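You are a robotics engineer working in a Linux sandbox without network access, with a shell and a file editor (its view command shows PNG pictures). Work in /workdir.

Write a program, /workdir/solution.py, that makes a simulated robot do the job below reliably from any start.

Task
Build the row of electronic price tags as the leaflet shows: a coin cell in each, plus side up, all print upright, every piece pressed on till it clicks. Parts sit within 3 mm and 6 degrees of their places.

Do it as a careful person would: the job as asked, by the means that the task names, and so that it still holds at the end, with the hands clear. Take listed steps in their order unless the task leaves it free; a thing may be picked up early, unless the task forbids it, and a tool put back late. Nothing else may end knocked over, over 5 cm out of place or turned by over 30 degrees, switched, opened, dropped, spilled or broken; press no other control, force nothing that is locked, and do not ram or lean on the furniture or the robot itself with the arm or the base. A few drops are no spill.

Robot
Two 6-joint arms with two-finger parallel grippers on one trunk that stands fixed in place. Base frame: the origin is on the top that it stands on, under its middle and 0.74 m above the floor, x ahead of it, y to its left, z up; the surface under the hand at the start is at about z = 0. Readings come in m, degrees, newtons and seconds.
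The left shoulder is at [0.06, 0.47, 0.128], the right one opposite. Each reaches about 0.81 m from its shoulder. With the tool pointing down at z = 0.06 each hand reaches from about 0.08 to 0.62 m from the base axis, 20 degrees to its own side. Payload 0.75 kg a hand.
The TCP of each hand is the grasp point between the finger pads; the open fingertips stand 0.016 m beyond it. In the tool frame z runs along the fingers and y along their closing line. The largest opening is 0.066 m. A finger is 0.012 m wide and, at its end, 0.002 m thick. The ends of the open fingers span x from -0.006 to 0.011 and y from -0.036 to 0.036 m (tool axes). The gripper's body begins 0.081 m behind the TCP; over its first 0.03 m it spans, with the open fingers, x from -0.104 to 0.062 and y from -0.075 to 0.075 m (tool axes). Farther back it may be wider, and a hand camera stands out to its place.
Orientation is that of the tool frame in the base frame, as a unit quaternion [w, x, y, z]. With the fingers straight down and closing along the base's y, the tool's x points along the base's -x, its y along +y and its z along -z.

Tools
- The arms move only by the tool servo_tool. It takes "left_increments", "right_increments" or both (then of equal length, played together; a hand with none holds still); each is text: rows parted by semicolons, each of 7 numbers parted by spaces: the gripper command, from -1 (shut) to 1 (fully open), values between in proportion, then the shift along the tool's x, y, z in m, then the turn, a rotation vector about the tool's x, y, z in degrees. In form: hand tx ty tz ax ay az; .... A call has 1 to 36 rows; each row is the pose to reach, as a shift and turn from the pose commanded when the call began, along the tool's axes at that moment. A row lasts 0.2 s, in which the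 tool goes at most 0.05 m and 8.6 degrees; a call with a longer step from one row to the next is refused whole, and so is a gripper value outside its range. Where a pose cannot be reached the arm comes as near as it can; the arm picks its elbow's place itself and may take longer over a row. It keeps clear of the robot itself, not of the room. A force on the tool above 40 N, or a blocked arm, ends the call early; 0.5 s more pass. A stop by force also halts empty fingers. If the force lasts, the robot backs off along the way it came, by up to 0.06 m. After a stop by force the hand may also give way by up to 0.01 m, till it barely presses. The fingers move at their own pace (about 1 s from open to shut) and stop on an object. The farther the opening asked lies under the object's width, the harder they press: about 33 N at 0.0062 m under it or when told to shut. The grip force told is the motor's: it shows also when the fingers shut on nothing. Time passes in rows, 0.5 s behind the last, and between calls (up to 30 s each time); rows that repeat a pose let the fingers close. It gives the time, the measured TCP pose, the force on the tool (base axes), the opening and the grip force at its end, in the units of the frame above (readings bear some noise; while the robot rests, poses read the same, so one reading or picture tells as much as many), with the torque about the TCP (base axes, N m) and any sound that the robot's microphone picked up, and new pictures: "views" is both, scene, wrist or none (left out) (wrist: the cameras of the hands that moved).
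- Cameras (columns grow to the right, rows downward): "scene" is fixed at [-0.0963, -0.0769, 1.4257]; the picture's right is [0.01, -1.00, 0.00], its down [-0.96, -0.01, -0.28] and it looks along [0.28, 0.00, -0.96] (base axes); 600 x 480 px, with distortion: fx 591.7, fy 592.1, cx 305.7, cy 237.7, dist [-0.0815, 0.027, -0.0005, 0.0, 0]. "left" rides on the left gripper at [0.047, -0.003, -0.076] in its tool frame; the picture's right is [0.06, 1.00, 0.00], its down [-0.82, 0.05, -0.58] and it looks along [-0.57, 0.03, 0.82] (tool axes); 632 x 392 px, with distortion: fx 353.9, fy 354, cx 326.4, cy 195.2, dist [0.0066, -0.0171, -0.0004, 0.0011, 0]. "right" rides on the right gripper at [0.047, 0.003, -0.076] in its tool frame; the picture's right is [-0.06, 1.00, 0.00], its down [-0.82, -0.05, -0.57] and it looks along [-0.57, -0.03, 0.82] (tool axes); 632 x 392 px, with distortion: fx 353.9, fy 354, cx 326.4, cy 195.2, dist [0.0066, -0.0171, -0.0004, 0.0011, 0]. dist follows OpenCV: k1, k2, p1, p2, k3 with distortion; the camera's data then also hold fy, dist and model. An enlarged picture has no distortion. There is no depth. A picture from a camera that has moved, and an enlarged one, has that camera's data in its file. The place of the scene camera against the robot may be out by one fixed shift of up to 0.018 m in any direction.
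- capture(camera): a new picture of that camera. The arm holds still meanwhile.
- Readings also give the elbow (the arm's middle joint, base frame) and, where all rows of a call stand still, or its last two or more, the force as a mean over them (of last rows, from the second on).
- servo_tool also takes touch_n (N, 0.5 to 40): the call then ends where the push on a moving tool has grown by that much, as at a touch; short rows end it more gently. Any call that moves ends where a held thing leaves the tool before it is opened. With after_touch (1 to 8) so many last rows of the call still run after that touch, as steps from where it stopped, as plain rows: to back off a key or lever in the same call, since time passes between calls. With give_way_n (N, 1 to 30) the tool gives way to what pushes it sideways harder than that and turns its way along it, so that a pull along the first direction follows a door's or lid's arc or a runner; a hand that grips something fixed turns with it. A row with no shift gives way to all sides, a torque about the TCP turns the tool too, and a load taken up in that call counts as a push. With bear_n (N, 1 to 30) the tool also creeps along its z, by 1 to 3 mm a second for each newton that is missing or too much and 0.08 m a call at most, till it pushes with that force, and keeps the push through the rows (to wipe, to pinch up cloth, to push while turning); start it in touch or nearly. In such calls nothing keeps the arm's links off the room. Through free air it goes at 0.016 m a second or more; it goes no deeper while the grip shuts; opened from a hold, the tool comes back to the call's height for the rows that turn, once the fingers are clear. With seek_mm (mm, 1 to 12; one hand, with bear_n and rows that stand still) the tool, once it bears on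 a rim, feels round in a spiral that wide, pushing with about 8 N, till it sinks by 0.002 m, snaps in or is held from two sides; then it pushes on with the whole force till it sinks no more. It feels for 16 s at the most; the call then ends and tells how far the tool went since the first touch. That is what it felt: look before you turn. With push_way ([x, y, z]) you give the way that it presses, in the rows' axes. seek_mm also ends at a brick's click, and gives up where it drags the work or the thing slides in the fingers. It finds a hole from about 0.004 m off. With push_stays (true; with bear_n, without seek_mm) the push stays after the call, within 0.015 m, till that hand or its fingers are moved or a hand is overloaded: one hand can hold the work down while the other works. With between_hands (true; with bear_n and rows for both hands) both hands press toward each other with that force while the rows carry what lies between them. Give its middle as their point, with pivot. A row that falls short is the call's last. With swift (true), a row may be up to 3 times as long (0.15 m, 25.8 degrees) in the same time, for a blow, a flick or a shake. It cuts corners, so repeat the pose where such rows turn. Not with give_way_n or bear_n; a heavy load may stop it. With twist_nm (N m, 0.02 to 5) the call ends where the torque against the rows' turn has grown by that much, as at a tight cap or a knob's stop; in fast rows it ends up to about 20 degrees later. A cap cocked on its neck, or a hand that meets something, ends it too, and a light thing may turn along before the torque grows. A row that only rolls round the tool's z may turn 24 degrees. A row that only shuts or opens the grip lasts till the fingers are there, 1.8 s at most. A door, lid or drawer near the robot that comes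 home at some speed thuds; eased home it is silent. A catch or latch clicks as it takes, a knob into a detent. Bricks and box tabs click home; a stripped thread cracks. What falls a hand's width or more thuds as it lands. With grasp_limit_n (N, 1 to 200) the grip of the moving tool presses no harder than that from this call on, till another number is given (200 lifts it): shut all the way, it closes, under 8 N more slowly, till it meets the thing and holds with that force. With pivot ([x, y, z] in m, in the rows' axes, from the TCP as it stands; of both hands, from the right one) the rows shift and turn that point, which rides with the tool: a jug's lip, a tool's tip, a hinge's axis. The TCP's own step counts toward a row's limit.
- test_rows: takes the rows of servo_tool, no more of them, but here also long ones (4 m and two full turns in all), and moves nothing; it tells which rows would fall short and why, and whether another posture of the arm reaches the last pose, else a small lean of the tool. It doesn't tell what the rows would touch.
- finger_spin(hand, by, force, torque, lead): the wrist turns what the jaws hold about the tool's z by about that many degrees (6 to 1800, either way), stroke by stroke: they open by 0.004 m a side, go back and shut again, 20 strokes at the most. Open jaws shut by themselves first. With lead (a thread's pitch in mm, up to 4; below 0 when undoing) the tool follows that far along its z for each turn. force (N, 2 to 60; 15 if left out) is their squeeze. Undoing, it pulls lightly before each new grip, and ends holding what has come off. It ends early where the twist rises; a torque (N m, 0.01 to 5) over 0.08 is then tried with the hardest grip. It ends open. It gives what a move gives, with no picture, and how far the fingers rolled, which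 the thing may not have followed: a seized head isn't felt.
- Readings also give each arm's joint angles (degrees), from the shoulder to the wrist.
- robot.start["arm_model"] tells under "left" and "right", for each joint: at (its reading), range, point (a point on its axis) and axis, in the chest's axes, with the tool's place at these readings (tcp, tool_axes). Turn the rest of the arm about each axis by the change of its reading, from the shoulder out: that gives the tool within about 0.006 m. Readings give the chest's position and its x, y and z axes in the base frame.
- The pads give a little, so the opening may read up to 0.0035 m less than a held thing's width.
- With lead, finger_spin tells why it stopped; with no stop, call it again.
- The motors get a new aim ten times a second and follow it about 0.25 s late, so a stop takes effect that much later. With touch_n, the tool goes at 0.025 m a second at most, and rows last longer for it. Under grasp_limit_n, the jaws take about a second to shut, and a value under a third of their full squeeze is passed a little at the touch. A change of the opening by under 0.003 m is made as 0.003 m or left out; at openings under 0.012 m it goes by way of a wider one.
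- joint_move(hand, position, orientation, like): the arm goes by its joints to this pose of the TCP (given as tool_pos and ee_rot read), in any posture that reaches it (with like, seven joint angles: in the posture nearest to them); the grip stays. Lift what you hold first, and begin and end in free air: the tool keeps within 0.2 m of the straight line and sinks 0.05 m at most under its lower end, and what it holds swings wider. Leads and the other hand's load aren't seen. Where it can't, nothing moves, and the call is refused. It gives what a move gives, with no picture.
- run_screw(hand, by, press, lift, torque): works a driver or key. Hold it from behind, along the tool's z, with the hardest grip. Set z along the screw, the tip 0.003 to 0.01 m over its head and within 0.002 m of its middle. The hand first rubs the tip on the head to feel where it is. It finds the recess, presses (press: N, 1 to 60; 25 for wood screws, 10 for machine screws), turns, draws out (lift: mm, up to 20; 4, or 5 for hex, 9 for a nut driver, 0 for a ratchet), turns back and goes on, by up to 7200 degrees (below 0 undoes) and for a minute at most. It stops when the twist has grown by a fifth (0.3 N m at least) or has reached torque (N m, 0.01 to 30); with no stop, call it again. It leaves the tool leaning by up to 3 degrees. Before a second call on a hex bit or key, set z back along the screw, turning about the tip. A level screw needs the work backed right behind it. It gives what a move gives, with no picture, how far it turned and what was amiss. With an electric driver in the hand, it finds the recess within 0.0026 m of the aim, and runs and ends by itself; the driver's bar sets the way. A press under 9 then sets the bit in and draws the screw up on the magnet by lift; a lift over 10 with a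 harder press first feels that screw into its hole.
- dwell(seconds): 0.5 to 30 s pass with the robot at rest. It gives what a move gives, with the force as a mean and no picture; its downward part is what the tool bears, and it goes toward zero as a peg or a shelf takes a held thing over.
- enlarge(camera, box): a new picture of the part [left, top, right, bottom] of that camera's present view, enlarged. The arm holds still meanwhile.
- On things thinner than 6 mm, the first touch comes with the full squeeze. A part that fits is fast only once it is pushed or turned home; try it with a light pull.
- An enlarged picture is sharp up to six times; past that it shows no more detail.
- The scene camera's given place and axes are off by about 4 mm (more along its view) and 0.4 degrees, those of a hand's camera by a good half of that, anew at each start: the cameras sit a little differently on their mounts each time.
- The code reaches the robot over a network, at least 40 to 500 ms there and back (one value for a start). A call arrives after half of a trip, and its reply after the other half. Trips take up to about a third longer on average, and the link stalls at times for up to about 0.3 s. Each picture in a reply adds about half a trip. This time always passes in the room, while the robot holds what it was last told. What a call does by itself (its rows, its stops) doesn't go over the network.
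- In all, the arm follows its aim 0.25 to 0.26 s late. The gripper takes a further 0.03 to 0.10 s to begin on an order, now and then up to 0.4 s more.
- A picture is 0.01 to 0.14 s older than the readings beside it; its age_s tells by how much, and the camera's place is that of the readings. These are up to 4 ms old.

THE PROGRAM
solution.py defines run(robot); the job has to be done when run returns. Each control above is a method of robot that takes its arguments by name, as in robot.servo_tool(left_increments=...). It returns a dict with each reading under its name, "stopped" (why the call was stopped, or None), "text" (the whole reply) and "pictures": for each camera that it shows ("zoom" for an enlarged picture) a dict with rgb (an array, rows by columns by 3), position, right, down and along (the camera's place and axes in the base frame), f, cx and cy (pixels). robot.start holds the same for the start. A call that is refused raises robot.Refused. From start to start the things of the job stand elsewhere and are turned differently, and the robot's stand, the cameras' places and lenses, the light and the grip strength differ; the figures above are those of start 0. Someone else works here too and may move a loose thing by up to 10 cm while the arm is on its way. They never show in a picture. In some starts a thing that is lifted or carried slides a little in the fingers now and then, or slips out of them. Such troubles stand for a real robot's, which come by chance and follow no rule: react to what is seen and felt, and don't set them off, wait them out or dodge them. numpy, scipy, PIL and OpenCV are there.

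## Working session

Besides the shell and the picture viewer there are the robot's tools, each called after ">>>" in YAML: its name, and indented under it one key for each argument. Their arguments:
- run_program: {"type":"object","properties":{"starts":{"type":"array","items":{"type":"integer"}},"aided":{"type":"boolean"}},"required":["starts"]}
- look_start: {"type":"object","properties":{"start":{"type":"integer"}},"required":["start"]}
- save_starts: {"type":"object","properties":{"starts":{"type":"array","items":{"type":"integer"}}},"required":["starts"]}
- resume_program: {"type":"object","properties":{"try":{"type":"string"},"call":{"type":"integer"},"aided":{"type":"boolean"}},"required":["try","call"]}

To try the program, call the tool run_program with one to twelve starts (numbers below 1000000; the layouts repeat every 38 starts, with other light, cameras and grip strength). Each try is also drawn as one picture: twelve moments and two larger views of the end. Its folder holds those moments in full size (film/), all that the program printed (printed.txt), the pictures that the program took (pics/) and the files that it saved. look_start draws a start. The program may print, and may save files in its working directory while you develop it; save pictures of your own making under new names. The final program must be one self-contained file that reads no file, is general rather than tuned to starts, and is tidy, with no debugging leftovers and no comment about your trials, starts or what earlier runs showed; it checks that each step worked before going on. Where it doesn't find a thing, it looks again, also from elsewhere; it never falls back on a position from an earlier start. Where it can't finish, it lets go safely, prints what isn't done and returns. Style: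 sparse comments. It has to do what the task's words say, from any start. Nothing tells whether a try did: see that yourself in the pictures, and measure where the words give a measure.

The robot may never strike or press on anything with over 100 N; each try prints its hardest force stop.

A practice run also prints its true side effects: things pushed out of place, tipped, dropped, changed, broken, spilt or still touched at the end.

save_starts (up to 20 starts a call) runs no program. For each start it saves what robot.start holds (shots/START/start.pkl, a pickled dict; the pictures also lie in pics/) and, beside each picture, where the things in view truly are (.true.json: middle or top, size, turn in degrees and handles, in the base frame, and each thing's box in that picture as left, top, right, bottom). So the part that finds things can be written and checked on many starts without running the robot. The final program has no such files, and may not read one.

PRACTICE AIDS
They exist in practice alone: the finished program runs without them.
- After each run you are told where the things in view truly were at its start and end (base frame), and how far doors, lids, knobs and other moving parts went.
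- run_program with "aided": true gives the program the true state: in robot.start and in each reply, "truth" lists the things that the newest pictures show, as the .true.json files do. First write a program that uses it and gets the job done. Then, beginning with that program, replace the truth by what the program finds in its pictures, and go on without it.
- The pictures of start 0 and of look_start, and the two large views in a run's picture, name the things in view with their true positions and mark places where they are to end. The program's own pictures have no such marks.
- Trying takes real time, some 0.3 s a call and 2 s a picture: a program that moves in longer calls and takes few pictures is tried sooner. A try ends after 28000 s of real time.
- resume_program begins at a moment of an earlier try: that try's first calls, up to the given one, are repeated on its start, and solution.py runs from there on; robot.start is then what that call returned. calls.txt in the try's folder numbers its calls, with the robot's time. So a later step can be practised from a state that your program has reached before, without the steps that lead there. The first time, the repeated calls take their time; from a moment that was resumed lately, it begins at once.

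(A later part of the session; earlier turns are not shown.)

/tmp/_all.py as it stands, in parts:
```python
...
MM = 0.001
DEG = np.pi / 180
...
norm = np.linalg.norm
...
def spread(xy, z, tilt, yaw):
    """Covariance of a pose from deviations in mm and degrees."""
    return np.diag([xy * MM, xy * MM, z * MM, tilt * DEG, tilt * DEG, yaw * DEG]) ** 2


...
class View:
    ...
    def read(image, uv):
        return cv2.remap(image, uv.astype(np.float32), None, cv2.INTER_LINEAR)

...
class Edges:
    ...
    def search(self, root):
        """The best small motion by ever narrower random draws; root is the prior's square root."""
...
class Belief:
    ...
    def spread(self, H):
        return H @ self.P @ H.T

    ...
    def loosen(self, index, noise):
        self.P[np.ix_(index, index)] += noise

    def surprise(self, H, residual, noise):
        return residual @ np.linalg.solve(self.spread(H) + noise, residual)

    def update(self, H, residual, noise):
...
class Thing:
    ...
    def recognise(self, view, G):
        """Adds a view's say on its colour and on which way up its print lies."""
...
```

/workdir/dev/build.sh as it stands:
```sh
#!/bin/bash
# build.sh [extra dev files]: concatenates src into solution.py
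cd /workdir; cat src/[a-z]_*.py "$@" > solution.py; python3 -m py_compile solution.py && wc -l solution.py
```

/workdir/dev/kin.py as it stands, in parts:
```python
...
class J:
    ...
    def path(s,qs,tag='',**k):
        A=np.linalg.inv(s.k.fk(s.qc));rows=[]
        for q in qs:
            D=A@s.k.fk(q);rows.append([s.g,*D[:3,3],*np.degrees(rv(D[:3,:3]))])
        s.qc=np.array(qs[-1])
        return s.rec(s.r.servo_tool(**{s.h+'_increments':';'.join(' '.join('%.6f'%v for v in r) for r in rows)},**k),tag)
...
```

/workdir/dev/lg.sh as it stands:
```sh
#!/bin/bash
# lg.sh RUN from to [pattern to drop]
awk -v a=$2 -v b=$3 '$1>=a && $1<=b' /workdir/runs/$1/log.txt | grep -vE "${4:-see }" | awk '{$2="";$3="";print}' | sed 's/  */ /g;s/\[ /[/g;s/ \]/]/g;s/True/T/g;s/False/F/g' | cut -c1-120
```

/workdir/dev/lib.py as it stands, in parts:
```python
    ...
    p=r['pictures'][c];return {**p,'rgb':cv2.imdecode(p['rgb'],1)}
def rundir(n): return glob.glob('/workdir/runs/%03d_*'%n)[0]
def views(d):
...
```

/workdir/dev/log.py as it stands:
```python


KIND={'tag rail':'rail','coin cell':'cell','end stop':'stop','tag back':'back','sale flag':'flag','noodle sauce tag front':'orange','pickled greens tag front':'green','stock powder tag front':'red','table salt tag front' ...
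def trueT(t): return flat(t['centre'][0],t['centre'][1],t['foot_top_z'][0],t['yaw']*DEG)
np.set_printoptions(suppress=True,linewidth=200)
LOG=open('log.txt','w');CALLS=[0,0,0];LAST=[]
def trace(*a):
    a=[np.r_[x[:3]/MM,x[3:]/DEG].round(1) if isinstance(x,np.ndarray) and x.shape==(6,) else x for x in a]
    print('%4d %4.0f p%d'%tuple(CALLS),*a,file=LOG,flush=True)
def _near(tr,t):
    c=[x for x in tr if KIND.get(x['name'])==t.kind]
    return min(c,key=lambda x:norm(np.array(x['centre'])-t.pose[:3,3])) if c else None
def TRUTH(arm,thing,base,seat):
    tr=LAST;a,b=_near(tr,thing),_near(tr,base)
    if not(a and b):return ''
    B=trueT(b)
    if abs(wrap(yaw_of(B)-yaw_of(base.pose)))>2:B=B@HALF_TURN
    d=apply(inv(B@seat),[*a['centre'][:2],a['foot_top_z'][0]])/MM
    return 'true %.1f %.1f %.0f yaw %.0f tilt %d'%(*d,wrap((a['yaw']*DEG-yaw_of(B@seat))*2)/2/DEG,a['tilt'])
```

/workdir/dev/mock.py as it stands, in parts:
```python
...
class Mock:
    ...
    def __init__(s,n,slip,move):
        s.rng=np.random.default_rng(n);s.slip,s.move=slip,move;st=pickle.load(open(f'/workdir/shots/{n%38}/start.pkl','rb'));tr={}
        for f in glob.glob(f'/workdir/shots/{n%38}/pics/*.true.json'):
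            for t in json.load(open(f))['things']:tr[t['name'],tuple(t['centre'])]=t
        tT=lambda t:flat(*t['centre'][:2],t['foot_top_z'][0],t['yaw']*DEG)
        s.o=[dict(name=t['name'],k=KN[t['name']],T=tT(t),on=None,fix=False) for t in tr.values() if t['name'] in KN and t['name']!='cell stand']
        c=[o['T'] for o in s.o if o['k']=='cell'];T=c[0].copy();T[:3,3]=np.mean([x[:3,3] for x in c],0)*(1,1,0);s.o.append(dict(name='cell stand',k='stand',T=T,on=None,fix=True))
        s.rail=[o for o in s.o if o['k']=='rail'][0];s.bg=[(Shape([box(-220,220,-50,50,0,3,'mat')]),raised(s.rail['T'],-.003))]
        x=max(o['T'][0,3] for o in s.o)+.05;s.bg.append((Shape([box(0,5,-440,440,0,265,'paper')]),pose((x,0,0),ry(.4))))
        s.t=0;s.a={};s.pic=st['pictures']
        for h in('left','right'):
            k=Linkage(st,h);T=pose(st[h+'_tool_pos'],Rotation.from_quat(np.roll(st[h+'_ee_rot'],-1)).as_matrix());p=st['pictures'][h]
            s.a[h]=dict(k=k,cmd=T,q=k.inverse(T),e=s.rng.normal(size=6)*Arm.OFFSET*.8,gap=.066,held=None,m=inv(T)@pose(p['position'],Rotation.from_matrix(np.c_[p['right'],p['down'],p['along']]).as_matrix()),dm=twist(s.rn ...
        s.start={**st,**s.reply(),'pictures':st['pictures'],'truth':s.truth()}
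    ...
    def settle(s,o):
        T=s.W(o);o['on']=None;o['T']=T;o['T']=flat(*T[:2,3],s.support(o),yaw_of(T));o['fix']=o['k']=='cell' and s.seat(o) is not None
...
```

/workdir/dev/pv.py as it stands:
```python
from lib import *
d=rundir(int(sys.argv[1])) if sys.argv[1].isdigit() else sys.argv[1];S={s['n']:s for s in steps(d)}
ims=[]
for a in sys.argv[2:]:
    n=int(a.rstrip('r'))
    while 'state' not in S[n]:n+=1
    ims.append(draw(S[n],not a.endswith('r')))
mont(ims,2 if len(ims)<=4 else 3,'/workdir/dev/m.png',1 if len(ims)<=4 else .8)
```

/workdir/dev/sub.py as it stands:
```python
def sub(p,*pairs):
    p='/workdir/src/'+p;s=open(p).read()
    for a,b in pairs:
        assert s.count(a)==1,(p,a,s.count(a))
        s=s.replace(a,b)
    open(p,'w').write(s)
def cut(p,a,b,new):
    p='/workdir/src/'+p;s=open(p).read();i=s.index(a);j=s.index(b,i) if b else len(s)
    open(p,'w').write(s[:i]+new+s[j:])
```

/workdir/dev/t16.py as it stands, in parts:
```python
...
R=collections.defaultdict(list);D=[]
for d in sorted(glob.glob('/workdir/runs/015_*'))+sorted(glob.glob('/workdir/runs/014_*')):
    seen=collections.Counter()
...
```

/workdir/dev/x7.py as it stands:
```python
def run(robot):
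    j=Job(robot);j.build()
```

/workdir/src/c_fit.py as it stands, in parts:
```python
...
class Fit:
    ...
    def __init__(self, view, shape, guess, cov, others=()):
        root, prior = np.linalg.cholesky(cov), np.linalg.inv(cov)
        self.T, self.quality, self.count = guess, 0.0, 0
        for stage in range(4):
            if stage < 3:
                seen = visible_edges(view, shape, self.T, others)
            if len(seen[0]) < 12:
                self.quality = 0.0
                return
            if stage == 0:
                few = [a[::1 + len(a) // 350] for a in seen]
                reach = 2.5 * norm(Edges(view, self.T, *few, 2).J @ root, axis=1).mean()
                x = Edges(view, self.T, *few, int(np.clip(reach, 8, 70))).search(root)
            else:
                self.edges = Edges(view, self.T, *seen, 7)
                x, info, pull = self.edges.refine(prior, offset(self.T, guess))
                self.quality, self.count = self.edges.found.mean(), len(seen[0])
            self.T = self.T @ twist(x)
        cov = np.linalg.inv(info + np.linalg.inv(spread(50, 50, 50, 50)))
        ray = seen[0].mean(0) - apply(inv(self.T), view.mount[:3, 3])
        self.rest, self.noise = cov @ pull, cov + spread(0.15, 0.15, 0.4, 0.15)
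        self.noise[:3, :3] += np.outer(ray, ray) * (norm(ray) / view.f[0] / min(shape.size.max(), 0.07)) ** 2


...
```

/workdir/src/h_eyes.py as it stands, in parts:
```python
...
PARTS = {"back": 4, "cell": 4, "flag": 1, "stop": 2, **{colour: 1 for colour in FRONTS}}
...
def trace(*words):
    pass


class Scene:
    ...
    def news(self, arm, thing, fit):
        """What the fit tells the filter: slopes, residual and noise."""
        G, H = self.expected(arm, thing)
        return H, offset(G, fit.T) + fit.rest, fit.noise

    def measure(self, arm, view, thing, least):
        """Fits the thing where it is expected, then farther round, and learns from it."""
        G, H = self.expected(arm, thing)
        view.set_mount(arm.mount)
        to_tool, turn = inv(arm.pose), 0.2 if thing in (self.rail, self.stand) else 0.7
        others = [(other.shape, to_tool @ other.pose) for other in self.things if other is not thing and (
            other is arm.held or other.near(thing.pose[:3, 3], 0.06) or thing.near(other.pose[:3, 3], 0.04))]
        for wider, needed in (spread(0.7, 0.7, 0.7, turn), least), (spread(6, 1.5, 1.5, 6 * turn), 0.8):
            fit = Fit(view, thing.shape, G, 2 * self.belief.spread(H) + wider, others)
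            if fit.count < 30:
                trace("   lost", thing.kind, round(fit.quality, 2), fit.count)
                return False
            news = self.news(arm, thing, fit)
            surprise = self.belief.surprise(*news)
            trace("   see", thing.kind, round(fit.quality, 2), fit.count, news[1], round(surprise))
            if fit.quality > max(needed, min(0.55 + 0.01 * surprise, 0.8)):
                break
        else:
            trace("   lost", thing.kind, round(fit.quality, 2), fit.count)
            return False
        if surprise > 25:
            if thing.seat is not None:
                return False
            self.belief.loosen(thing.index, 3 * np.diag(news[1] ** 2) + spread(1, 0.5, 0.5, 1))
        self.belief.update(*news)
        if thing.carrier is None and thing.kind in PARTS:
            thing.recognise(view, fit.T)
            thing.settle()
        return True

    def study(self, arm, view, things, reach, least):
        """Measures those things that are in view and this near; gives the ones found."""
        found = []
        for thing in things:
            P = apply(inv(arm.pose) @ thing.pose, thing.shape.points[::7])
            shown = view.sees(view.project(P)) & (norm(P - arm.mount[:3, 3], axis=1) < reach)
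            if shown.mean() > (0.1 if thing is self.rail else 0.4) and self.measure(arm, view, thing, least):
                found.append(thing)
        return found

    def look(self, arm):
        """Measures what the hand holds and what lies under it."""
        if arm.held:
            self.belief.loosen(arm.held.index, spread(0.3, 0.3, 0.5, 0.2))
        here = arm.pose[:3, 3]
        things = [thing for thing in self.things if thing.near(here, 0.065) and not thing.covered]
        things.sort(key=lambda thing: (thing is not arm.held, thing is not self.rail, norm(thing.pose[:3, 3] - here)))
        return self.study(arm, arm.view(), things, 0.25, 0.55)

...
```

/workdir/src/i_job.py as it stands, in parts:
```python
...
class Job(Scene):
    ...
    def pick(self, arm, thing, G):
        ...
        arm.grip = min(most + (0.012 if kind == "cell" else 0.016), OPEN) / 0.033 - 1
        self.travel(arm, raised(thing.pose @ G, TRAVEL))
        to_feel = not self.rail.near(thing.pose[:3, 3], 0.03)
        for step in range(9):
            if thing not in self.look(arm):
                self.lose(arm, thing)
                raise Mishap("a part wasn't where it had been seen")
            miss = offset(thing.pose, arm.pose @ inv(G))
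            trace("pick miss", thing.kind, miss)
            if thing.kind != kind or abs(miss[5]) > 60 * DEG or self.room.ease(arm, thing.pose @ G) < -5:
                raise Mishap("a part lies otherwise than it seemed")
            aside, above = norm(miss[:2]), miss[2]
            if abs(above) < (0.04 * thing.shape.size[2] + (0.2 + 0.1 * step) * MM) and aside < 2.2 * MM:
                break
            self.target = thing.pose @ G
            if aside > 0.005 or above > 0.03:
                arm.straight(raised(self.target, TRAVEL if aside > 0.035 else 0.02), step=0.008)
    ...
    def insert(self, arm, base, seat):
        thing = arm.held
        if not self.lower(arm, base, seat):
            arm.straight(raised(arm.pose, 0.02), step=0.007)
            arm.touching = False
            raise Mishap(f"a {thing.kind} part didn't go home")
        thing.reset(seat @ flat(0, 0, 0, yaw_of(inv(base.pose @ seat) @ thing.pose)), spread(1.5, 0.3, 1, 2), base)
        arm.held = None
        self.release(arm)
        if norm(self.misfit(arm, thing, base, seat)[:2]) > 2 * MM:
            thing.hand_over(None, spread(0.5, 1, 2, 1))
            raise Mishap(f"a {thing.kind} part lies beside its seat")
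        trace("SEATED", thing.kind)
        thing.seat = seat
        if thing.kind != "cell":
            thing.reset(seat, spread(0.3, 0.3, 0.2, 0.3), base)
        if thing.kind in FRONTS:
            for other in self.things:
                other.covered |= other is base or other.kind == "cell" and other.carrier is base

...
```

```bash
cd /workdir; f(){ awk -v a=$1 -v b=$2 '$1>=a && $1<=b' /tmp/mock/log.txt | grep -vE "$3" | awk '{$2="";$3="";print}' | sed 's/  */ /g;s/\[ /[/g;s/ \]/]/g;s/True/T/g;s/False/F/g' | cut -c1-100; }; f 216 226 "stand|back"; echo; f 250 275 "see|hover"; echo; f 345 353 "xx"; echo; f 410 418 "rail|back"
```

```text
216 shut 0.023399999999999997
218 see cell 0.92 64 [0.1 -0.2 -0.4 -0.4 0.4 -0.3] 0
218 see cell 0.93 84 [0.4 -0.4 -1. -0.3 -0.5 -0.1] 0
218 held [-0.1 -0. -0.3 -0.2 0.3 -0.2]
220 see cell 1.0 64 [0. 0. -0. 0.3 -0.3 -0.1] 0
220 see rail 0.99 385 [0.1 -0.5 -0.4 -6.3 1.5 -0.1] 28
223 see cell 0.92 64 [-0. -0.1 -0.1 -0.2 0.6 -0.2] 0
223 see rail 0.78 329 [0.5 -1.7 -0.2 -9.5 -1.2 0.2] 40
223 see rail 0.79 357 [-0.8 -2.9 -6.4 -9.4 -0.9 0.1] 41
223 lost rail 0.79 357
224 hover [0. 0.]
225 see cell 0.97 64 [-0. -0. 0.2 -0.8 -0. -0.1] 0
225 see rail 0.81 313 [-0.7 -3.3 -4.6 -11.9 -1. 0.1] 55
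225 miss cell [0.9 -0.5 11.8 11.5 0.3 -0.] T F true -0.2 2.1 11 yaw 0 tilt 0
225 MISHAP the part sits askew in the fingers

250 lost rail 0.34 301
250 lost back 0.49 391
250 lost back 0.56 579
253 lost rail 0.65 128
253 lost back 0.51 265
253 lost back 0.54 259
255 lost rail 0.58 120
255 lost back 0.54 332
255 lost back 0.59 176
255 miss cell [-0.6 0.5 5.8 -0.3 -0. -0.] T F true -1.8 1.1 3 yaw 0 tilt 0
258 lost rail 0.66 94
258 lost back 0.45 330
258 lost back 0.59 148
258 miss cell [0. -0.2 2. 0.1 0. -0.] T F true -1.0 -1.0 0 yaw 0 tilt 0
258 down 0 0.08
260 lost rail 0.59 113
260 lost back 0.54 340
260 lost back 0.44 210
260 miss cell [-0.4 0.3 5.6 -0.1 -0.1 -0.] T F true -1.6 0.8 3 yaw 0 tilt 0
263 lost rail 0.62 108
263 lost back 0.55 333
263 lost back 0.62 170
263 miss cell [-0.5 0.3 5.4 -0.3 -0.1 -0.] T F true -1.6 0.8 3 yaw 0 tilt 0
263 down 1 0.35
265 lost rail 0.6 118
265 lost back 0.55 334
265 lost back 0.58 179
265 miss cell [-0.2 -0.1 6.3 0.1 -0. -0.] T F true -1.4 0.9 4 yaw 0 tilt 0
268 lost rail 0.59 143
268 lost back 0.56 328
268 lost back 0.58 164
268 miss cell [-0.2 0.3 5.4 -0.1 -0. -0.1] T F true -1.4 0.9 3 yaw 0 tilt 0
268 down 2 0.34
270 lost rail 0.63 111
270 lost back 0.55 332
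270 lost back 0.57 194
270 miss cell [-0.2 0.5 5.9 -0.2 0. 0.] T F true -1.3 1.3 3 yaw 0 tilt 0
273 lost rail 0.65 98
273 lost back 0.55 328
273 lost back 0.62 157
273 miss cell [0. -0.3 1.8 0.1 0.1 -0.] T F true -1.0 -1.0 0 yaw 0 tilt 0
273 down 3 0.06
275 lost rail 0.66 106
275 lost back 0.57 338
275 lost back 0.58 180
275 miss cell [-0.7 0.3 6.7 0.3 -0.1 -0.1] T F true -1.8 1.4 4 yaw 0 tilt 0

345 shut 0.023399999999999997
347 see cell 0.92 65 [0.2 -0.1 -0.3 -0.3 0.2 -0.3] 0
347 see stand 0.99 514 [0.2 0.1 0.2 0.2 -0. -0.] 0
347 see cell 0.89 84 [0.2 -0.2 -0.6 -0.4 -0.4 -0.4] 0
347 held [0.2 0.2 -0.4 -0.1 0.1 -0.2]
349 see cell 0.0 66 [0. 0.5 1.2 0.7 -1.4 -1.2] 0
349 see cell 0.0 72 [-9.8 7. -0.5 -1.4 0.6 0.5] 700
349 lost cell 0.0 72
349 see rail 0.0 344 [-1.6 -2.2 -2.9 -0.4 -0.1 0.1] 1
349 see rail 0.0 356 [-1.6 -1.6 -3.9 -1.2 -0.7 -0.2] 1
349 lost rail 0.0 356
349 see back 0.0 454 [-0.2 -1. 1.6 1. -0.6 -0.7] 1
349 see back 0.0 400 [-0.1 -5.4 -0.9 0.6 -0.4 0.8] 4
349 lost back 0.0 400
349 see orange 0.0 95 [3. -3.5 -4.5 -0.8 -0. 0.6] 1
349 see orange 0.0 100 [-2.8 -2. -1.4 -2.2 -1. -1.4] 3
349 lost orange 0.0 100
352 see cell 0.0 64 [-0.4 -0.7 -0.6 -0.3 1. 0.9] 1
352 see cell 0.0 65 [-0.4 -0.3 -0. 0.5 1.4 3.4] 1
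352 lost cell 0.0 65
352 see rail 0.0 483 [-0. -0.1 0.5 0. -0.5 0.1] 0
352 see rail 0.0 499 [0. 2. -0.3 -1.2 -1.2 -0.3] 1
352 lost rail 0.0 499
352 see back 0.0 284 [-0.8 0.4 -0.4 1. -0.1 -0.2] 0
352 see back 0.0 321 [3.6 -0.2 -0.2 0.9 -0.9 1.3] 4
352 lost back 0.0 321
352 see back 0.0 336 [-0.9 -1.6 -0.7 -1.1 0.4 -0.5] 1
352 see back 0.0 337 [-0.4 -3.2 -0.4 -0. 0.8 -1.4] 2
352 lost back 0.0 337
352 MISHAP the rail wasn't where it had been seen

410 hover [0. 0.]
411 see cell 0.98 64 [-0. -0.1 -0.2 0.3 0.2 -0.1] 0
411 miss cell [0.5 0.4 7.8 -6.9 1.7 -0.1] T T true 0.5 0.6 8 yaw -0 tilt 0
414 see cell 1.0 47 [0. -0.3 -0.4 -0.9 0. -0.1] 0
414 miss cell [0. 0.1 -0.4 0.1 0. 0.] T T true -0.1 0.3 0 yaw 0 tilt 0
414 down 0 0.97
417 see cell 0.75 81 [-3.2 -0.2 1.8 1.9 -0.9 -0.6] 5
417 miss cell [-2.9 -0.7 0. 0.2 -0.1 -0.3] T F true -0.1 0.3 0 yaw 0 tilt 0
417 MISHAP a cell part lies beside its seat
417 PLAN cell [0.359 0.125 0.006] -0.012 left -0.22
```

```bash
cd /workdir/dev; cat > _e.py <<'EOF'
from sub import *
cut('h_eyes.py','            if fit.quality > max(needed','    def study','''            if fit.quality > max(needed, min(0.55 + 0.01 * surprise, 0.8)) and (surprise < 25 or self.has_slid(arm, thing, news)):
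                self.belief.update(*news)
                if thing.carrier is None and thing.kind in PARTS:
                    thing.recognise(view, fit.T)
                    thing.settle()
                return True
        trace("   lost", thing.kind, round(fit.quality, 2), fit.count)
        return False

    def has_slid(self, arm, thing, news):
        """Allows for a slide in the fingers or on the table, if that explains the news."""
        before, miss = self.belief.P.copy(), news[1]
        slack = 3 * np.diag(miss ** 2) if thing is arm.held else spread(2 * norm(miss[:3]) / MM, 0, 0, 2 * miss[5] / DEG)
        self.belief.loosen((thing if thing.seat is None else self.rail).index, slack + spread(1, 0.3, 0.3, 1))
        if self.belief.surprise(*news) < 20:
            return True
        self.belief.P = before
        return False

''')
sub('h_eyes.py',('thing is not self.rail, norm','thing is self.rail, norm'))
sub('i_job.py',('spread(1.5, 0.3, 1, 2), base)','spread(0.5, 0.3, 1, 2), base)'))
s=open('mock.py').read()
s=s.replace("x=max(o['T'][0,3] for o in s.o)+.05","x=max(o['T'][0,3] for o in s.o)+.09")
open('mock.py','w').write(s)
EOF
python3 _e.py; cd ..; dev/build.sh dev/log.py dev/x7.py dev/rec.py; timeout 570 python3 dev/mock.py 24 2>&1 | tail -3; grep -E "MISHAP|LOSE" /tmp/mock/log.txt | cut -c1-110 | head -40; grep -E "see rail" /tmp/mock/log.txt | awk '$NF>15' | head
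```

```text
1556 solution.py
  File "/workdir/solution.py", line 1450, in advance
    raise GiveUp("a part or the rail can't be found")
GiveUp: a part or the rail can't be found
  32   73 p14    see rail 0.97 194 [ -8.2  12.8 -29.5   7.2   6.8   1.7] 17
 195  314 p68    see rail 0.95 416 [ 1.   1.6 20.3 -6.5  6.7 -0.9] 95
 195  314 p68    see rail 0.99 290 [ 0.2  0.4  5.9 -3.1  1.9 -0.3] 16
 197  316 p69    see rail 0.94 404 [ 1.1  0.8 16.4 -7.9  5.3 -0.8] 143
 197  316 p69    see rail 0.96 275 [ 0.5  0.6  8.6 -4.7  2.7 -0.5] 27
 203  323 p71    see rail 0.96 434 [-0.1 -0.5  1.9 -4.5  0.6 -0.2] 54
 223  357 p78    see rail 0.97 354 [-0.  -0.4  1.3 -3.7  0.2 -0.1] 16
 226  360 p79    see rail 0.94 490 [-0.3 -1.1 -0.7 -5.3 -0.4 -0. ] 77
 228  362 p80    see rail 0.85 460 [ 0.  -0.5  0.2 -2.9 -0.6 -0.1] 23
 234  369 p82    see rail 0.97 510 [-0.3 -0.9 -0.6 -4.1 -0.3  0. ] 50
```

```bash
cd /workdir/dev; grep -E "PLAN|found|located" /tmp/mock/log.txt | tail -n +40 | grep -v found | tail -5 | cut -c1-100; grep -c "found stop" /tmp/mock/log.txt; cat > _e.py <<'EOF'
from sub import *
sub('c_fit.py',('''        self.rest, self.noise = cov @ pull, cov + spread(0.15, 0.15, 0.4, 0.15)
''','''        # The errors along one long edge don't average out.
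        self.rest, self.noise = cov @ pull, cov * max(1, shape.size.max() / 0.05) + spread(0.15, 0.15, 0.4, 0.15)
'''))
EOF
python3 _e.py; cd ..; dev/build.sh dev/log.py dev/x7.py dev/rec.py
```

```text
 374  566 p130 PLAN orange [ 0.12  -0.079  0.   ] 0.0 left 0.0
 409  623 p141 PLAN green [ 0.171 -0.254  0.001] 0.0 left -9.0
 432  659 p148 PLAN green [ 0.1  -0.08  0.  ] 0.0 left 0.0
 463  709 p158 PLAN flag [ 0.232 -0.367  0.002] 0.0 right -1.1
 494  754 p168 PLAN stop [0.101 0.003 0.001] -0.185 left -0.4
4
1557 solution.py
```

>>> run_program:
  starts: [0,24]
  aided: true

```text
start 0: the program ran to its end; ended at 1118 s after 759 calls; force stops 1, the hardest at 40 N; side effects: none; picture: runs/021_start0/film.png
truly, at the start (base frame, m): tag rail middle [0.383, -0.052, 0.007], turned -92.0 degrees; coin cell middle [0.261, 0.078, 0.016], turned -85.0 degrees; coin cell middle [0.266, 0.028, 0.016], turned -85.0 degrees; coin cell middle [0.27, -0.022, 0.016], turned -85.0 degrees; coin cell middle [0.274, -0.071, 0.016], turned -85.0 degrees; end stop middle [0.173, 0.005, 0.008], turned -115.0 degrees; tag back middle [0.428, 0.277, 0.006], turned -83.0 degrees; noodle sauce tag front middle [0.255, -0.454, 0.005], turned 165.0 degrees; tag back middle [0.118, 0.196, 0.006], turned 153.0 degrees; pickled greens tag front middle [0.234, -0.349, 0.005], turned 151.0 degrees; sale flag middle [0.255, -0.266, 0.008], turned 105.0 degrees; tag back middle [0.274, 0.255, 0.006], turned -49.0 degrees; stock powder tag front middle [0.446, -0.45, 0.005], turned 175.0 degrees; tag back middle [0.128, 0.31, 0.006], turned -36.0 degrees; table salt tag front middle [0.141, -0.194, 0.005], turned 8.0 degrees; end stop middle [0.287, -0.137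, 0.008], turned 32.0 degrees
truly, at the end (base frame, m): tag rail middle [0.377, -0.069, 0.007], turned -93.0 degrees; end stop middle [0.388, 0.115, 0.015], turned 87.0 degrees; tag back middle [0.385, 0.065, 0.013], turned -94.0 degrees; noodle sauce tag front middle [0.385, 0.065, 0.021], turned -94.0 degrees; tag back middle [0.373, -0.126, 0.013], turned -93.0 degrees; pickled greens tag front middle [0.38, -0.012, 0.021], turned -94.0 degrees; sale flag middle [0.377, -0.069, 0.015], turned -93.0 degrees; tag back middle [0.38, -0.012, 0.013], turned -94.0 degrees; stock powder tag front middle [0.373, -0.126, 0.021], turned -93.0 degrees; tag back middle [0.369, -0.204, 0.013], turned -94.0 degrees; table salt tag front middle [0.369, -0.204, 0.021], turned -93.0 degrees; end stop middle [0.366, -0.254, 0.015], turned -94.0 degrees; price tag chart middle [0.627, -0.26, 0.133], turned -90.0 degrees

start 24: the program crashed; ended at 886 s after 456 calls; force stops 0; side effects: none; picture: runs/021_start24/film.png
truly, at the start (base frame, m): tag rail middle [0.37, 0.056, 0.007], turned -82.0 degrees; coin cell middle [0.22, 0.066, 0.016], turned -92.0 degrees; coin cell middle [0.219, 0.016, 0.016], turned -92.0 degrees; coin cell middle [0.217, -0.033, 0.016], turned -92.0 degrees; coin cell middle [0.216, -0.083, 0.016], turned -92.0 degrees; tag back middle [0.173, 0.193, 0.006], turned 164.0 degrees; noodle sauce tag front middle [0.317, -0.124, 0.006], turned -141.0 degrees; tag back middle [0.111, 0.279, 0.006], turned -67.0 degrees; pickled greens tag front middle [0.17, -0.254, 0.005], turned -148.0 degrees; sale flag middle [0.231, -0.367, 0.008], turned -49.0 degrees; tag back middle [0.359, 0.302, 0.007], turned 36.0 degrees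; stock powder tag front middle [0.27, -0.496, 0.005], turned 0.0 degrees; tag back middle [0.234, 0.324, 0.006], turned -175.0 degrees; table salt tag front middle [0.306, -0.307, 0.005], turned 87.0 degrees; end stop middle [0.101, 0.003, 0.008], turned 0.0 degrees; rubber mat middle [0.37, 0.056, 0.002], turned -82.0 degrees
truly, at the end (base frame, m): tag rail middle [0.37, 0.052, 0.007], turned -82.0 degrees; coin cell middle [0.386, -0.07, 0.013], turned -81.0 degrees; coin cell middle [0.35, 0.198, 0.013], turned -84.0 degrees; coin cell middle [0.376, 0.008, 0.013], turned -83.0 degrees; end stop middle [0.278, 0.266, 0.01], turned 86.0 degrees; tag back middle [0.362, 0.109, 0.013], turned -82.0 degrees; noodle sauce tag front middle [0.317, -0.124, 0.006], turned -141.0 degrees; tag back middle [0.388, -0.081, 0.013], turned -82.0 degrees; pickled greens tag front middle [0.17, -0.254, 0.005], turned -148.0 degrees; sale flag middle [0.231, -0.367, 0.008], turned -49.0 degrees; tag back middle [0.378, -0.004, 0.013], turned -82.0 degrees; stock powder tag front middle [0.27, -0.496, 0.005], turned 0.0 degrees; tag back middle [0.352, 0.186, 0.013], turned -83.0 degrees; table salt tag front middle [0.306, -0.307, 0.005], turned 87.0 degrees; end stop middle [0.101, 0.003, 0.008], turned 0.0 degrees; price tag chart middle [0.583, -0.24, 0.133], turned -93.0 degrees
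Traceback (most recent call last):
  File "solution.py", line 1557, in run
    _run(r)
    ~~~~^^^
  File "solution.py", line 1525, in run
    j=Job(robot);j.build()
                 ~~~~~~~^^
  File "solution.py", line 1503, in build
    self.stages()
    ~~~~~~~~~~~^^
  File "solution.py", line 1495, in stages
    self.fill([("cell", back, flat(RING_X * MM, 0, CELL_SEAT * MM)) for back in backs])
    ~~~~~~~~~^^^^^^^^^^^^^^^^^^^^^^^^^^^^^^^^^^^^^^^^^^^^^^^^^^^^^^^^^^^^^^^^^^^^^^^^^^
  File "solution.py", line 1481, in fill
    self.advance(todo)
    ~~~~~~~~~~~~^^^^^^
  File "solution.py", line 1451, in advance
    raise GiveUp("a part or the rail can't be found")
<run_path>.GiveUp: a part or the rail can't be found
```

```bash
cd /workdir/dev; cat > sm.py <<'EOF'
"""compact digest of run logs: sm.py RUN_NUMBER|DIR..."""
import sys,re,glob,os
for a in sys.argv[1:]:
  for d in sorted(glob.glob('/workdir/runs/%03d_*'%int(a))) if a.isdigit() else ['/workdir/runs/'+a]:
    out=[];dn=0;pu=0;pk=0;felt=[]
    for l in open(d+'/log.txt'):
        w=l.split();n=w[0];t=' '.join(w[3:])
        if t.startswith('PLAN'):dn=pu=pk=0;n0=n
        elif t.startswith('pick miss'):pk+=1
        elif t.startswith('down'):dn+=1
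        elif t.startswith('push'):pu+=1
        elif t.startswith('FELT'):felt.append(w[4][0]+w[5][0]+w[6])
        elif t.startswith('SEATED'):out.append('%s:%s p%d d%d f%d'%(n,w[4],pk,dn,pu))
        elif t.startswith('RELAY'):out.append('R')
        elif t.startswith(('MISHAP','LOSE','located')):out.append('\n  %s %s'%(n,t[:60]))
        elif t.startswith('!!') and ('stopped' in t or re.search('heard: (?!snap)',t) or 'reach' in t):out.append('\n  %s %s'%(n,re.sub(r'servo_tool |stopped in |the force on the tool passed its limit','',t)[:60]))
    print(os.path.basename(d),n,'calls:',' | '.join(out).replace('| \n','\n'))
    if os.environ.get('F'):print('  felt',*felt)
EOF
F=1 python3 sm.py 21
```

```text
021_start0 757 calls: 
  32 located rail [ 0.386 -0.053 0. ] 0.82 
  32 located stand [0.271 0.007 0. ] 0.84 | 62:back p3 d1 f1 | 91:back p3 d1 f1 | R | 146:back p3 d1 f3 | R | 204:back p4 d1 f1 | 240:cell p6 d1 f0 | 278:cell p5 d2 f0 | 309:cell p4 d1 f0 | 349:cell p7 d1 f0 | 382:black p4 d1 f1 
  466 !! row 4 (right hand):  at 40 N (the readings are from after 
  472 MISHAP a red part didn't go home | 519:red p4 d2 f1 | 563:green p6 d1 f3 | R | 634:orange p6 d1 f1 | 678:flag p3 d3 f4 | 725:stop p3 d3 f8 | 757:stop p3 d1 f2
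  felt lb1.5 lb0.4 lb-0.4 rb-0.2 lb0.6 rb-0.0 rc1.1 rc0.7 lc0.6 rc0.9 rb-0.7 rr-0.4 rr0.9 rg-0.7 ro-0.6 lo-0.8 rf0.5 rs0.5 ls0.9
021_start24 367 calls: 
  32 located rail [0.372 0.052 0. ] 0.77 
  32 located stand [ 0.217 -0.008 0. ] 0.87 | 68:back p3 d1 f3 | 108:back p4 d2 f3 | 143:back p4 d1 f2 | R | 205:back p4 d1 f2 | 246:cell p7 d1 f0 | 273:cell p3 d1 f0 | 303:cell p3 d1 f0 
  322 !! row 3 (left hand): the held thing left the tool; the comm 
  322 MISHAP the part slipped 
  323 LOSE cell [ 0.21 -0.029 0.058] 
  361 LOSE cell [ 0.213 -0.025 0.007] 
  367 MISHAP a part wasn't where it had been seen
  felt lb0.8 lb-0.1 lb-0.2 lb0.4 rb2.3 rc2.5 rc1.8 lc0.3 lc1.0
```

View /workdir/runs/021_start0/film.png

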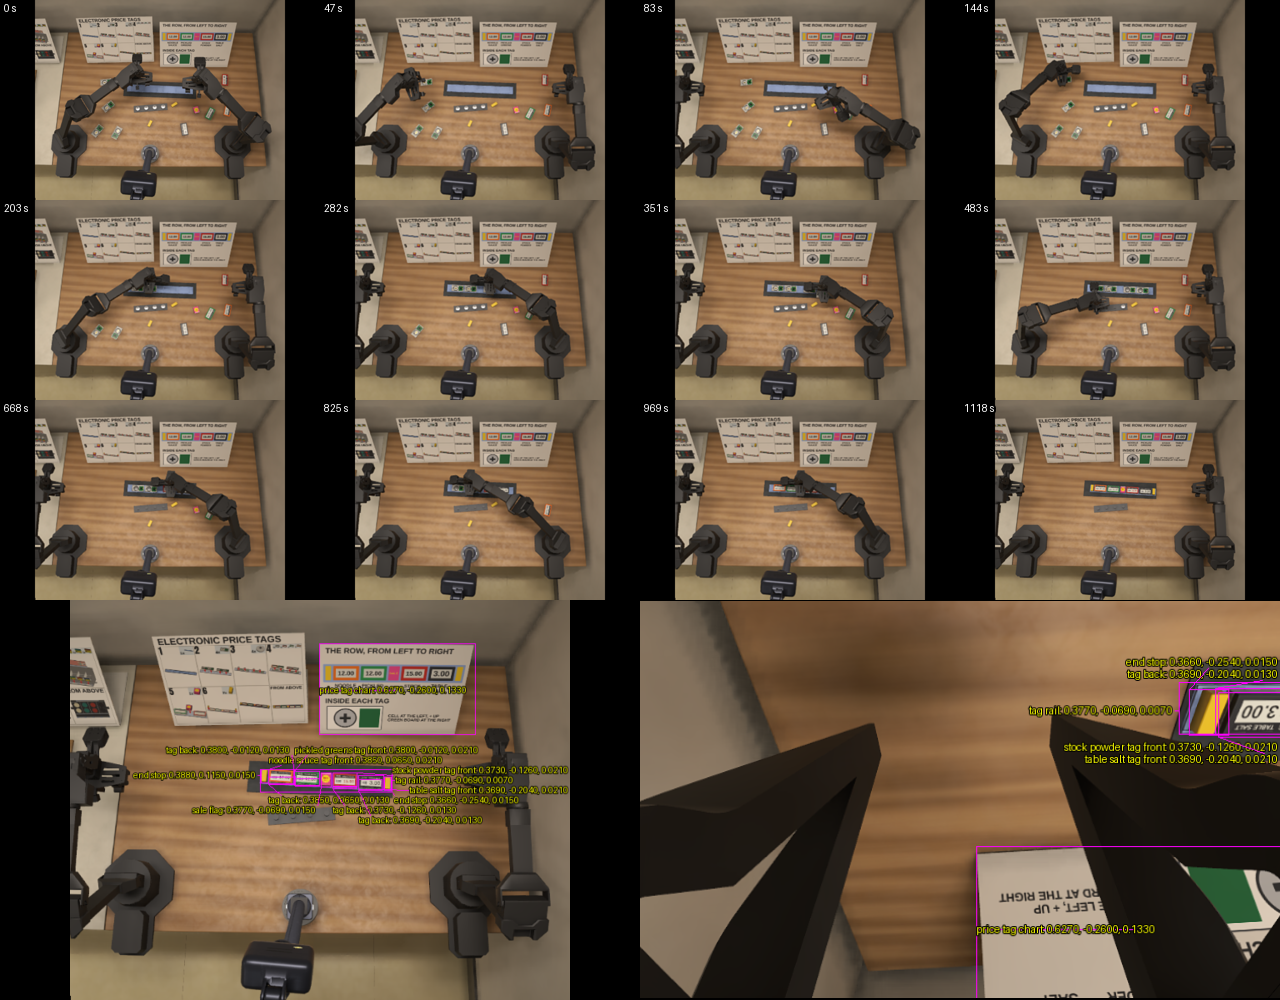

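```bash
cd /workdir/dev; cat > ins.sh <<'EOF'
#!/bin/bash
# ins.sh RUN from to: contacts and pushes only
/workdir/dev/lg.sh $1 $2 $3 "see |hover|pick miss|lost|snap" | awk '/ miss /{l=$0;next} / down /{print l,$4;l="";next} / push /{printf "%s(%s) ",$3,$6;p=1;next} {if(p)print "";p=0;l="";print}' | sed 's/miss [a-z]*//;s/yaw/y/;s/tilt/t/' | cut -c1-150
EOF
chmod +x ins.sh; ./ins.sh 021_start0 383 472; echo; ./ins.sh 021_start0 634 725; echo; ./lg.sh 021_start24 304 367 "see (stand|rail|back)|found" | cut -c1-100; python3 pv.py ../runs/021_start24 318r 320r 325r 361
```

```text
390 FELT right red -0.4 [46.9 4.5 -77.3]
394 shut 0.0369
396 held [-1.2 0.2 0.2 -0.6 0.1 0.4]
409  [0.3 0.3 4.6 0.4 1.4 -0.4] T T true -6.0 0.8 0 y 0 t 2 0.56
15(15.61]) 20(20.95]) 25(25.65]) 30(28.53]) 419  [-4. 1. 4.2 0.3 1.2 0.2] T F true -9.0 0.7 1 y 0 t 1 0.0
426  [-3.7 1.4 3.2 0.4 1. -0.3] T F true -7.0 0.8 1 y 0 t 2 0.0
431  [-1.9 1.4 3.5 0.4 0.7 0.1] T T true -5.0 0.8 1 y 0 t 1 0.0
438  [-3. 0.7 3.1 0.2 1.4 -0.] T F true -7.0 0.8 1 y 0 t 1 0.0
443  [-0.9 -0.1 1.5 -0.1 2.3 -0.3] T T true -5.0 -0.2 0 y 0 t 2 0.94
15(17.47]) 20(21.3]) 25(27.01]) 30(30.55]) 455  [-1. 2.1 2.2 0.7 1.3 -0.2] T T true -4.1 1.9 1 y 0 t 1 0.01
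460  [-1. 0. 1.4 0.1 1.8 0.3] T F true -4.0 -0.1 0 y 1 t 2 0.94
15(18.93]) 20(23.42]) 25(28.54]) 30(30.22]) 35(35.22]) 
466 !! servo_tool stopped in row 4 (right hand): the force on the tool passed its limit at 40 N (the readings are from a
40([1.9) 
472 MISHAP a red part didn't go home

634 SEATED orange
634 PLAN flag [0.254 -0.268 -0.] 0.0 right -0.01
642 FELT right flag 0.5 [46.9 4.5 -77.3]
646 shut 0.0369
648 held [-1.3 0.2 -0.6 -0.7 -0.9 -0.3]
658  [1.7 0.3 1.8 -0.2 -0.6 0.3] T F true -4.0 -0.1 3 y 1 t 1 0.28
665  [-4.6 0.7 2.7 -0.1 0.2 0.1] T T true -5.0 0.8 3 y 0 t 2 0.0
670  [1.2 -0.4 1.3 -0.1 -0.7 -0.] T T true 1.0 -1.0 1 y 0 t 3 0.7
15(15.66]) 20(21.58]) 25(24.31]) 30(25.62]) 
678 SEATED flag
678 PLAN stop [0.287 -0.139 -0.] 0.185 right 0.0
686 FELT right stop 0.5 [46.9 4.5 -77.3]
690 shut 0.0369
692 held [0.1 0.1 -1.7 0.4 0.9 0.1]
702  [0.8 -0.8 0.2 -0.2 0.1 -0.2] F T true 2.2 -2.5 2 y -1 t 4 0.89
15(17.65]) 20(24.75]) 25(29.23]) 30(32.38]) 712  [-0.9 -2.6 1.2 -0.2 0. -0.2] T T true 0.3 -1.3 3 y 0 t 5 0.01
717  [-1.5 -0.4 -1. -0.2 0.5 -0.1] F T true -0.7 -0.4 1 y 0 t 4 0.47
15(19.22]) 20(22.47]) 25(25.09]) 30(27.88]) 
725 SEATED stop
725 PLAN stop [0.174 0.005 -0.001] -0.185 left 0.0

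306 see cell 0.93 82 [0.4 1.3 -1.9 5.3 0.3 0.2] 4
306 pick miss cell [-0. -3.2 48.6 -0.5 0.2 -0.4]
308 see cell 0.88 82 [0.2 0.2 -1.2 1. -0.2 0.5] 1
308 pick miss cell [0.3 0.5 19.8 -0.1 -0.2 -0.2]
311 see cell 0.96 83 [0.3 0.9 -1.8 2.2 -0.3 0.2] 3
311 FELT left cell 1.0 [48.3 -3.1 -77.4]
314 see cell 0.92 83 [0. 0.8 -0.9 2.2 -0.1 0.3] 2
314 pick miss cell [-3.3 -0.5 -4. -0.4 0.2 0.]
317 see cell 0.93 82 [-0.1 0.1 -0.9 1.4 -0.1 0.2] 1
317 pick miss cell [-0.1 1.5 -2. -0.1 0. -0.1]
320 see cell 0.9 82 [0.1 0.3 -0.8 1.2 -0.3 0.2] 1
320 pick miss cell [-0.7 0.4 0.4 0.1 -0.1 0.1]
321 shut 0.0228
322 !! servo_tool stopped in row 3 (left hand): the held thing left the tool; the commanded pose is 
322 MISHAP the part slipped
323 LOSE cell [0.21 -0.029 0.058]
358 PLAN cell [0.213 -0.025 0.007] -0.012 left -0.21
361 see cell 0.92 61 [-1.3 -2.3 -0.7 1.7 -25. -4.] 26
361 see cell 0.96 79 [-1.4 -2.7 -1.9 3. -25.7 -4.6] 27
361 lost cell 0.96 79
361 LOSE cell [0.213 -0.025 0.007]
367 MISHAP a part wasn't where it had been seen
```

View /workdir/dev/m.png

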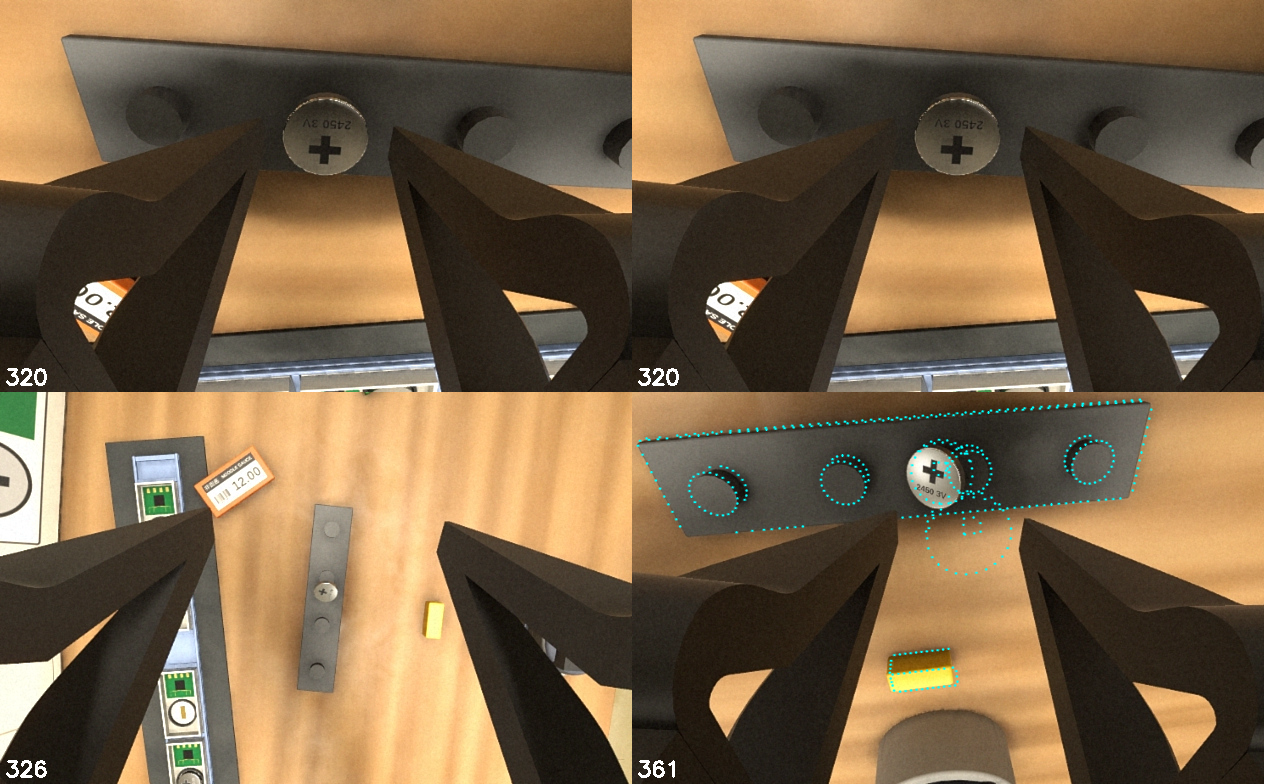

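```bash
cd /workdir/dev; ./lg.sh 021_start0 397 410 "xx" | cut -c1-100; ./lg.sh 021_start0 649 658 "xx" | cut -c1-100; python3 pv.py ../runs/021_start0 399 402 406 653 655 702
```

```text
399 see red 0.91 297 [0. -0. 0.1 0.1 -0. 0.] 0
399 see cell 0.89 44 [-0.7 0.9 -2.9 -2.1 1.6 1.7] 1
399 see back 0.95 198 [-0.4 0.3 -0.7 1.6 0.3 -0.] 3
399 see rail 0.96 133 [-1.8 0.2 -1.4 4.1 0.6 -0.1] 3
402 see red 0.92 296 [0.1 0. 0.1 0. -0. -0.1] 0
402 see back 0.81 47 [2.4 -3.6 -6.8 -1.6 -10. 0.5] 4
402 lost cell 0.0 0
402 see rail 0.85 159 [-1. 2.8 1.1 0.5 -0.4 -0.2] 29
403 hover [0. 0.]
404 see red 0.85 297 [0.1 -0. 0.1 -0. -0. -0.] 0
404 see back 0.97 31 [-3.6 -0.6 -1.9 -4.9 -1.8 1.5] 6
404 lost cell 0.0 0
404 see rail 0.96 145 [5.6 -0.5 2.1 0.1 0.3 -0.2] 13
404 miss red [3.4 0.1 6.9 0.2 0.5 0.] T T true -2.0 -0.1 4 yaw 0 tilt 1
405 hover [0. 0.]
406 see red 0.88 297 [-0. -0. -0. -0.2 0. -0.] 0
406 see back 0.5 30 [-2.5 1.1 -9.4 1.7 -15.6 -0.4] 13
406 lost back 0.0 0
406 lost cell 0.0 0
406 see rail 0.78 180 [5.1 -0.5 3. 0.4 0.5 -0.2] 7
406 miss red [0.9 -0.5 5.8 0. -0. 0.] T F true -5.0 -0.2 2 yaw 0 tilt 1
409 see red 0.86 297 [-0.1 0. 0.3 0. 1.3 -0.] 4
409 see back 0.66 35 [-0.3 -0.4 -2.3 -3.2 -9.3 1.7] 6
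409 lost cell 0.0 0
409 see rail 0.89 171 [5.8 -0.6 2.3 0.1 -0.1 -0.1] 21
409 miss red [0.3 0.3 4.6 0.4 1.4 -0.4] T T true -6.0 0.8 0 yaw 0 tilt 2
409 down 1 0.56
410 push 15 [2.62, 5.39, 15.61] 0 [0.9 0.3 0.6 0.1 0.2 -0.3]
650 see flag 0.75 103 [0.1 0.3 0.1 1.5 -2.4 -0.3] 6
650 see green 0.82 120 [-1.7 0.2 -0.3 -0.5 -2.7 -0.6] 1
650 see rail 0.94 275 [0.3 -0.5 -0.3 1. 0.3 -0.] 3
653 see flag 0.7 102 [-0.2 0.1 -0. 0.4 0.3 -0.2] 0
653 see green 0.92 232 [-0.1 0.1 -0. -0.1 -0.2 0.2] 0
653 see rail 0.91 46 [-0.1 -0.2 0.3 -4.7 0.4 -0.1] 0
654 hover [0. 0.]
655 see flag 0.68 99 [-0.1 0.1 -0.1 0.3 1. -0.6] 2
655 see green 0.94 248 [0. -0.1 -0.3 -0.5 -0.4 -0.] 1
655 lost rail 0.85 27
655 miss flag [0.2 -1.8 9.9 -0.1 0.1 -0.1] T F true 0.1 -2.0 11 yaw 0 tilt 1
658 see flag 0.65 72 [-0.1 -0.9 0.8 -4.1 1.5 0.6] 4
658 see green 0.76 296 [1.2 0.6 -0.2 0.8 -0.5 -0.1] 3
658 lost rail 0.0 0
658 miss flag [1.7 0.3 1.8 -0.2 -0.6 0.3] T F true -4.0 -0.1 3 yaw 1 tilt 1
658 down 0 0.28
```

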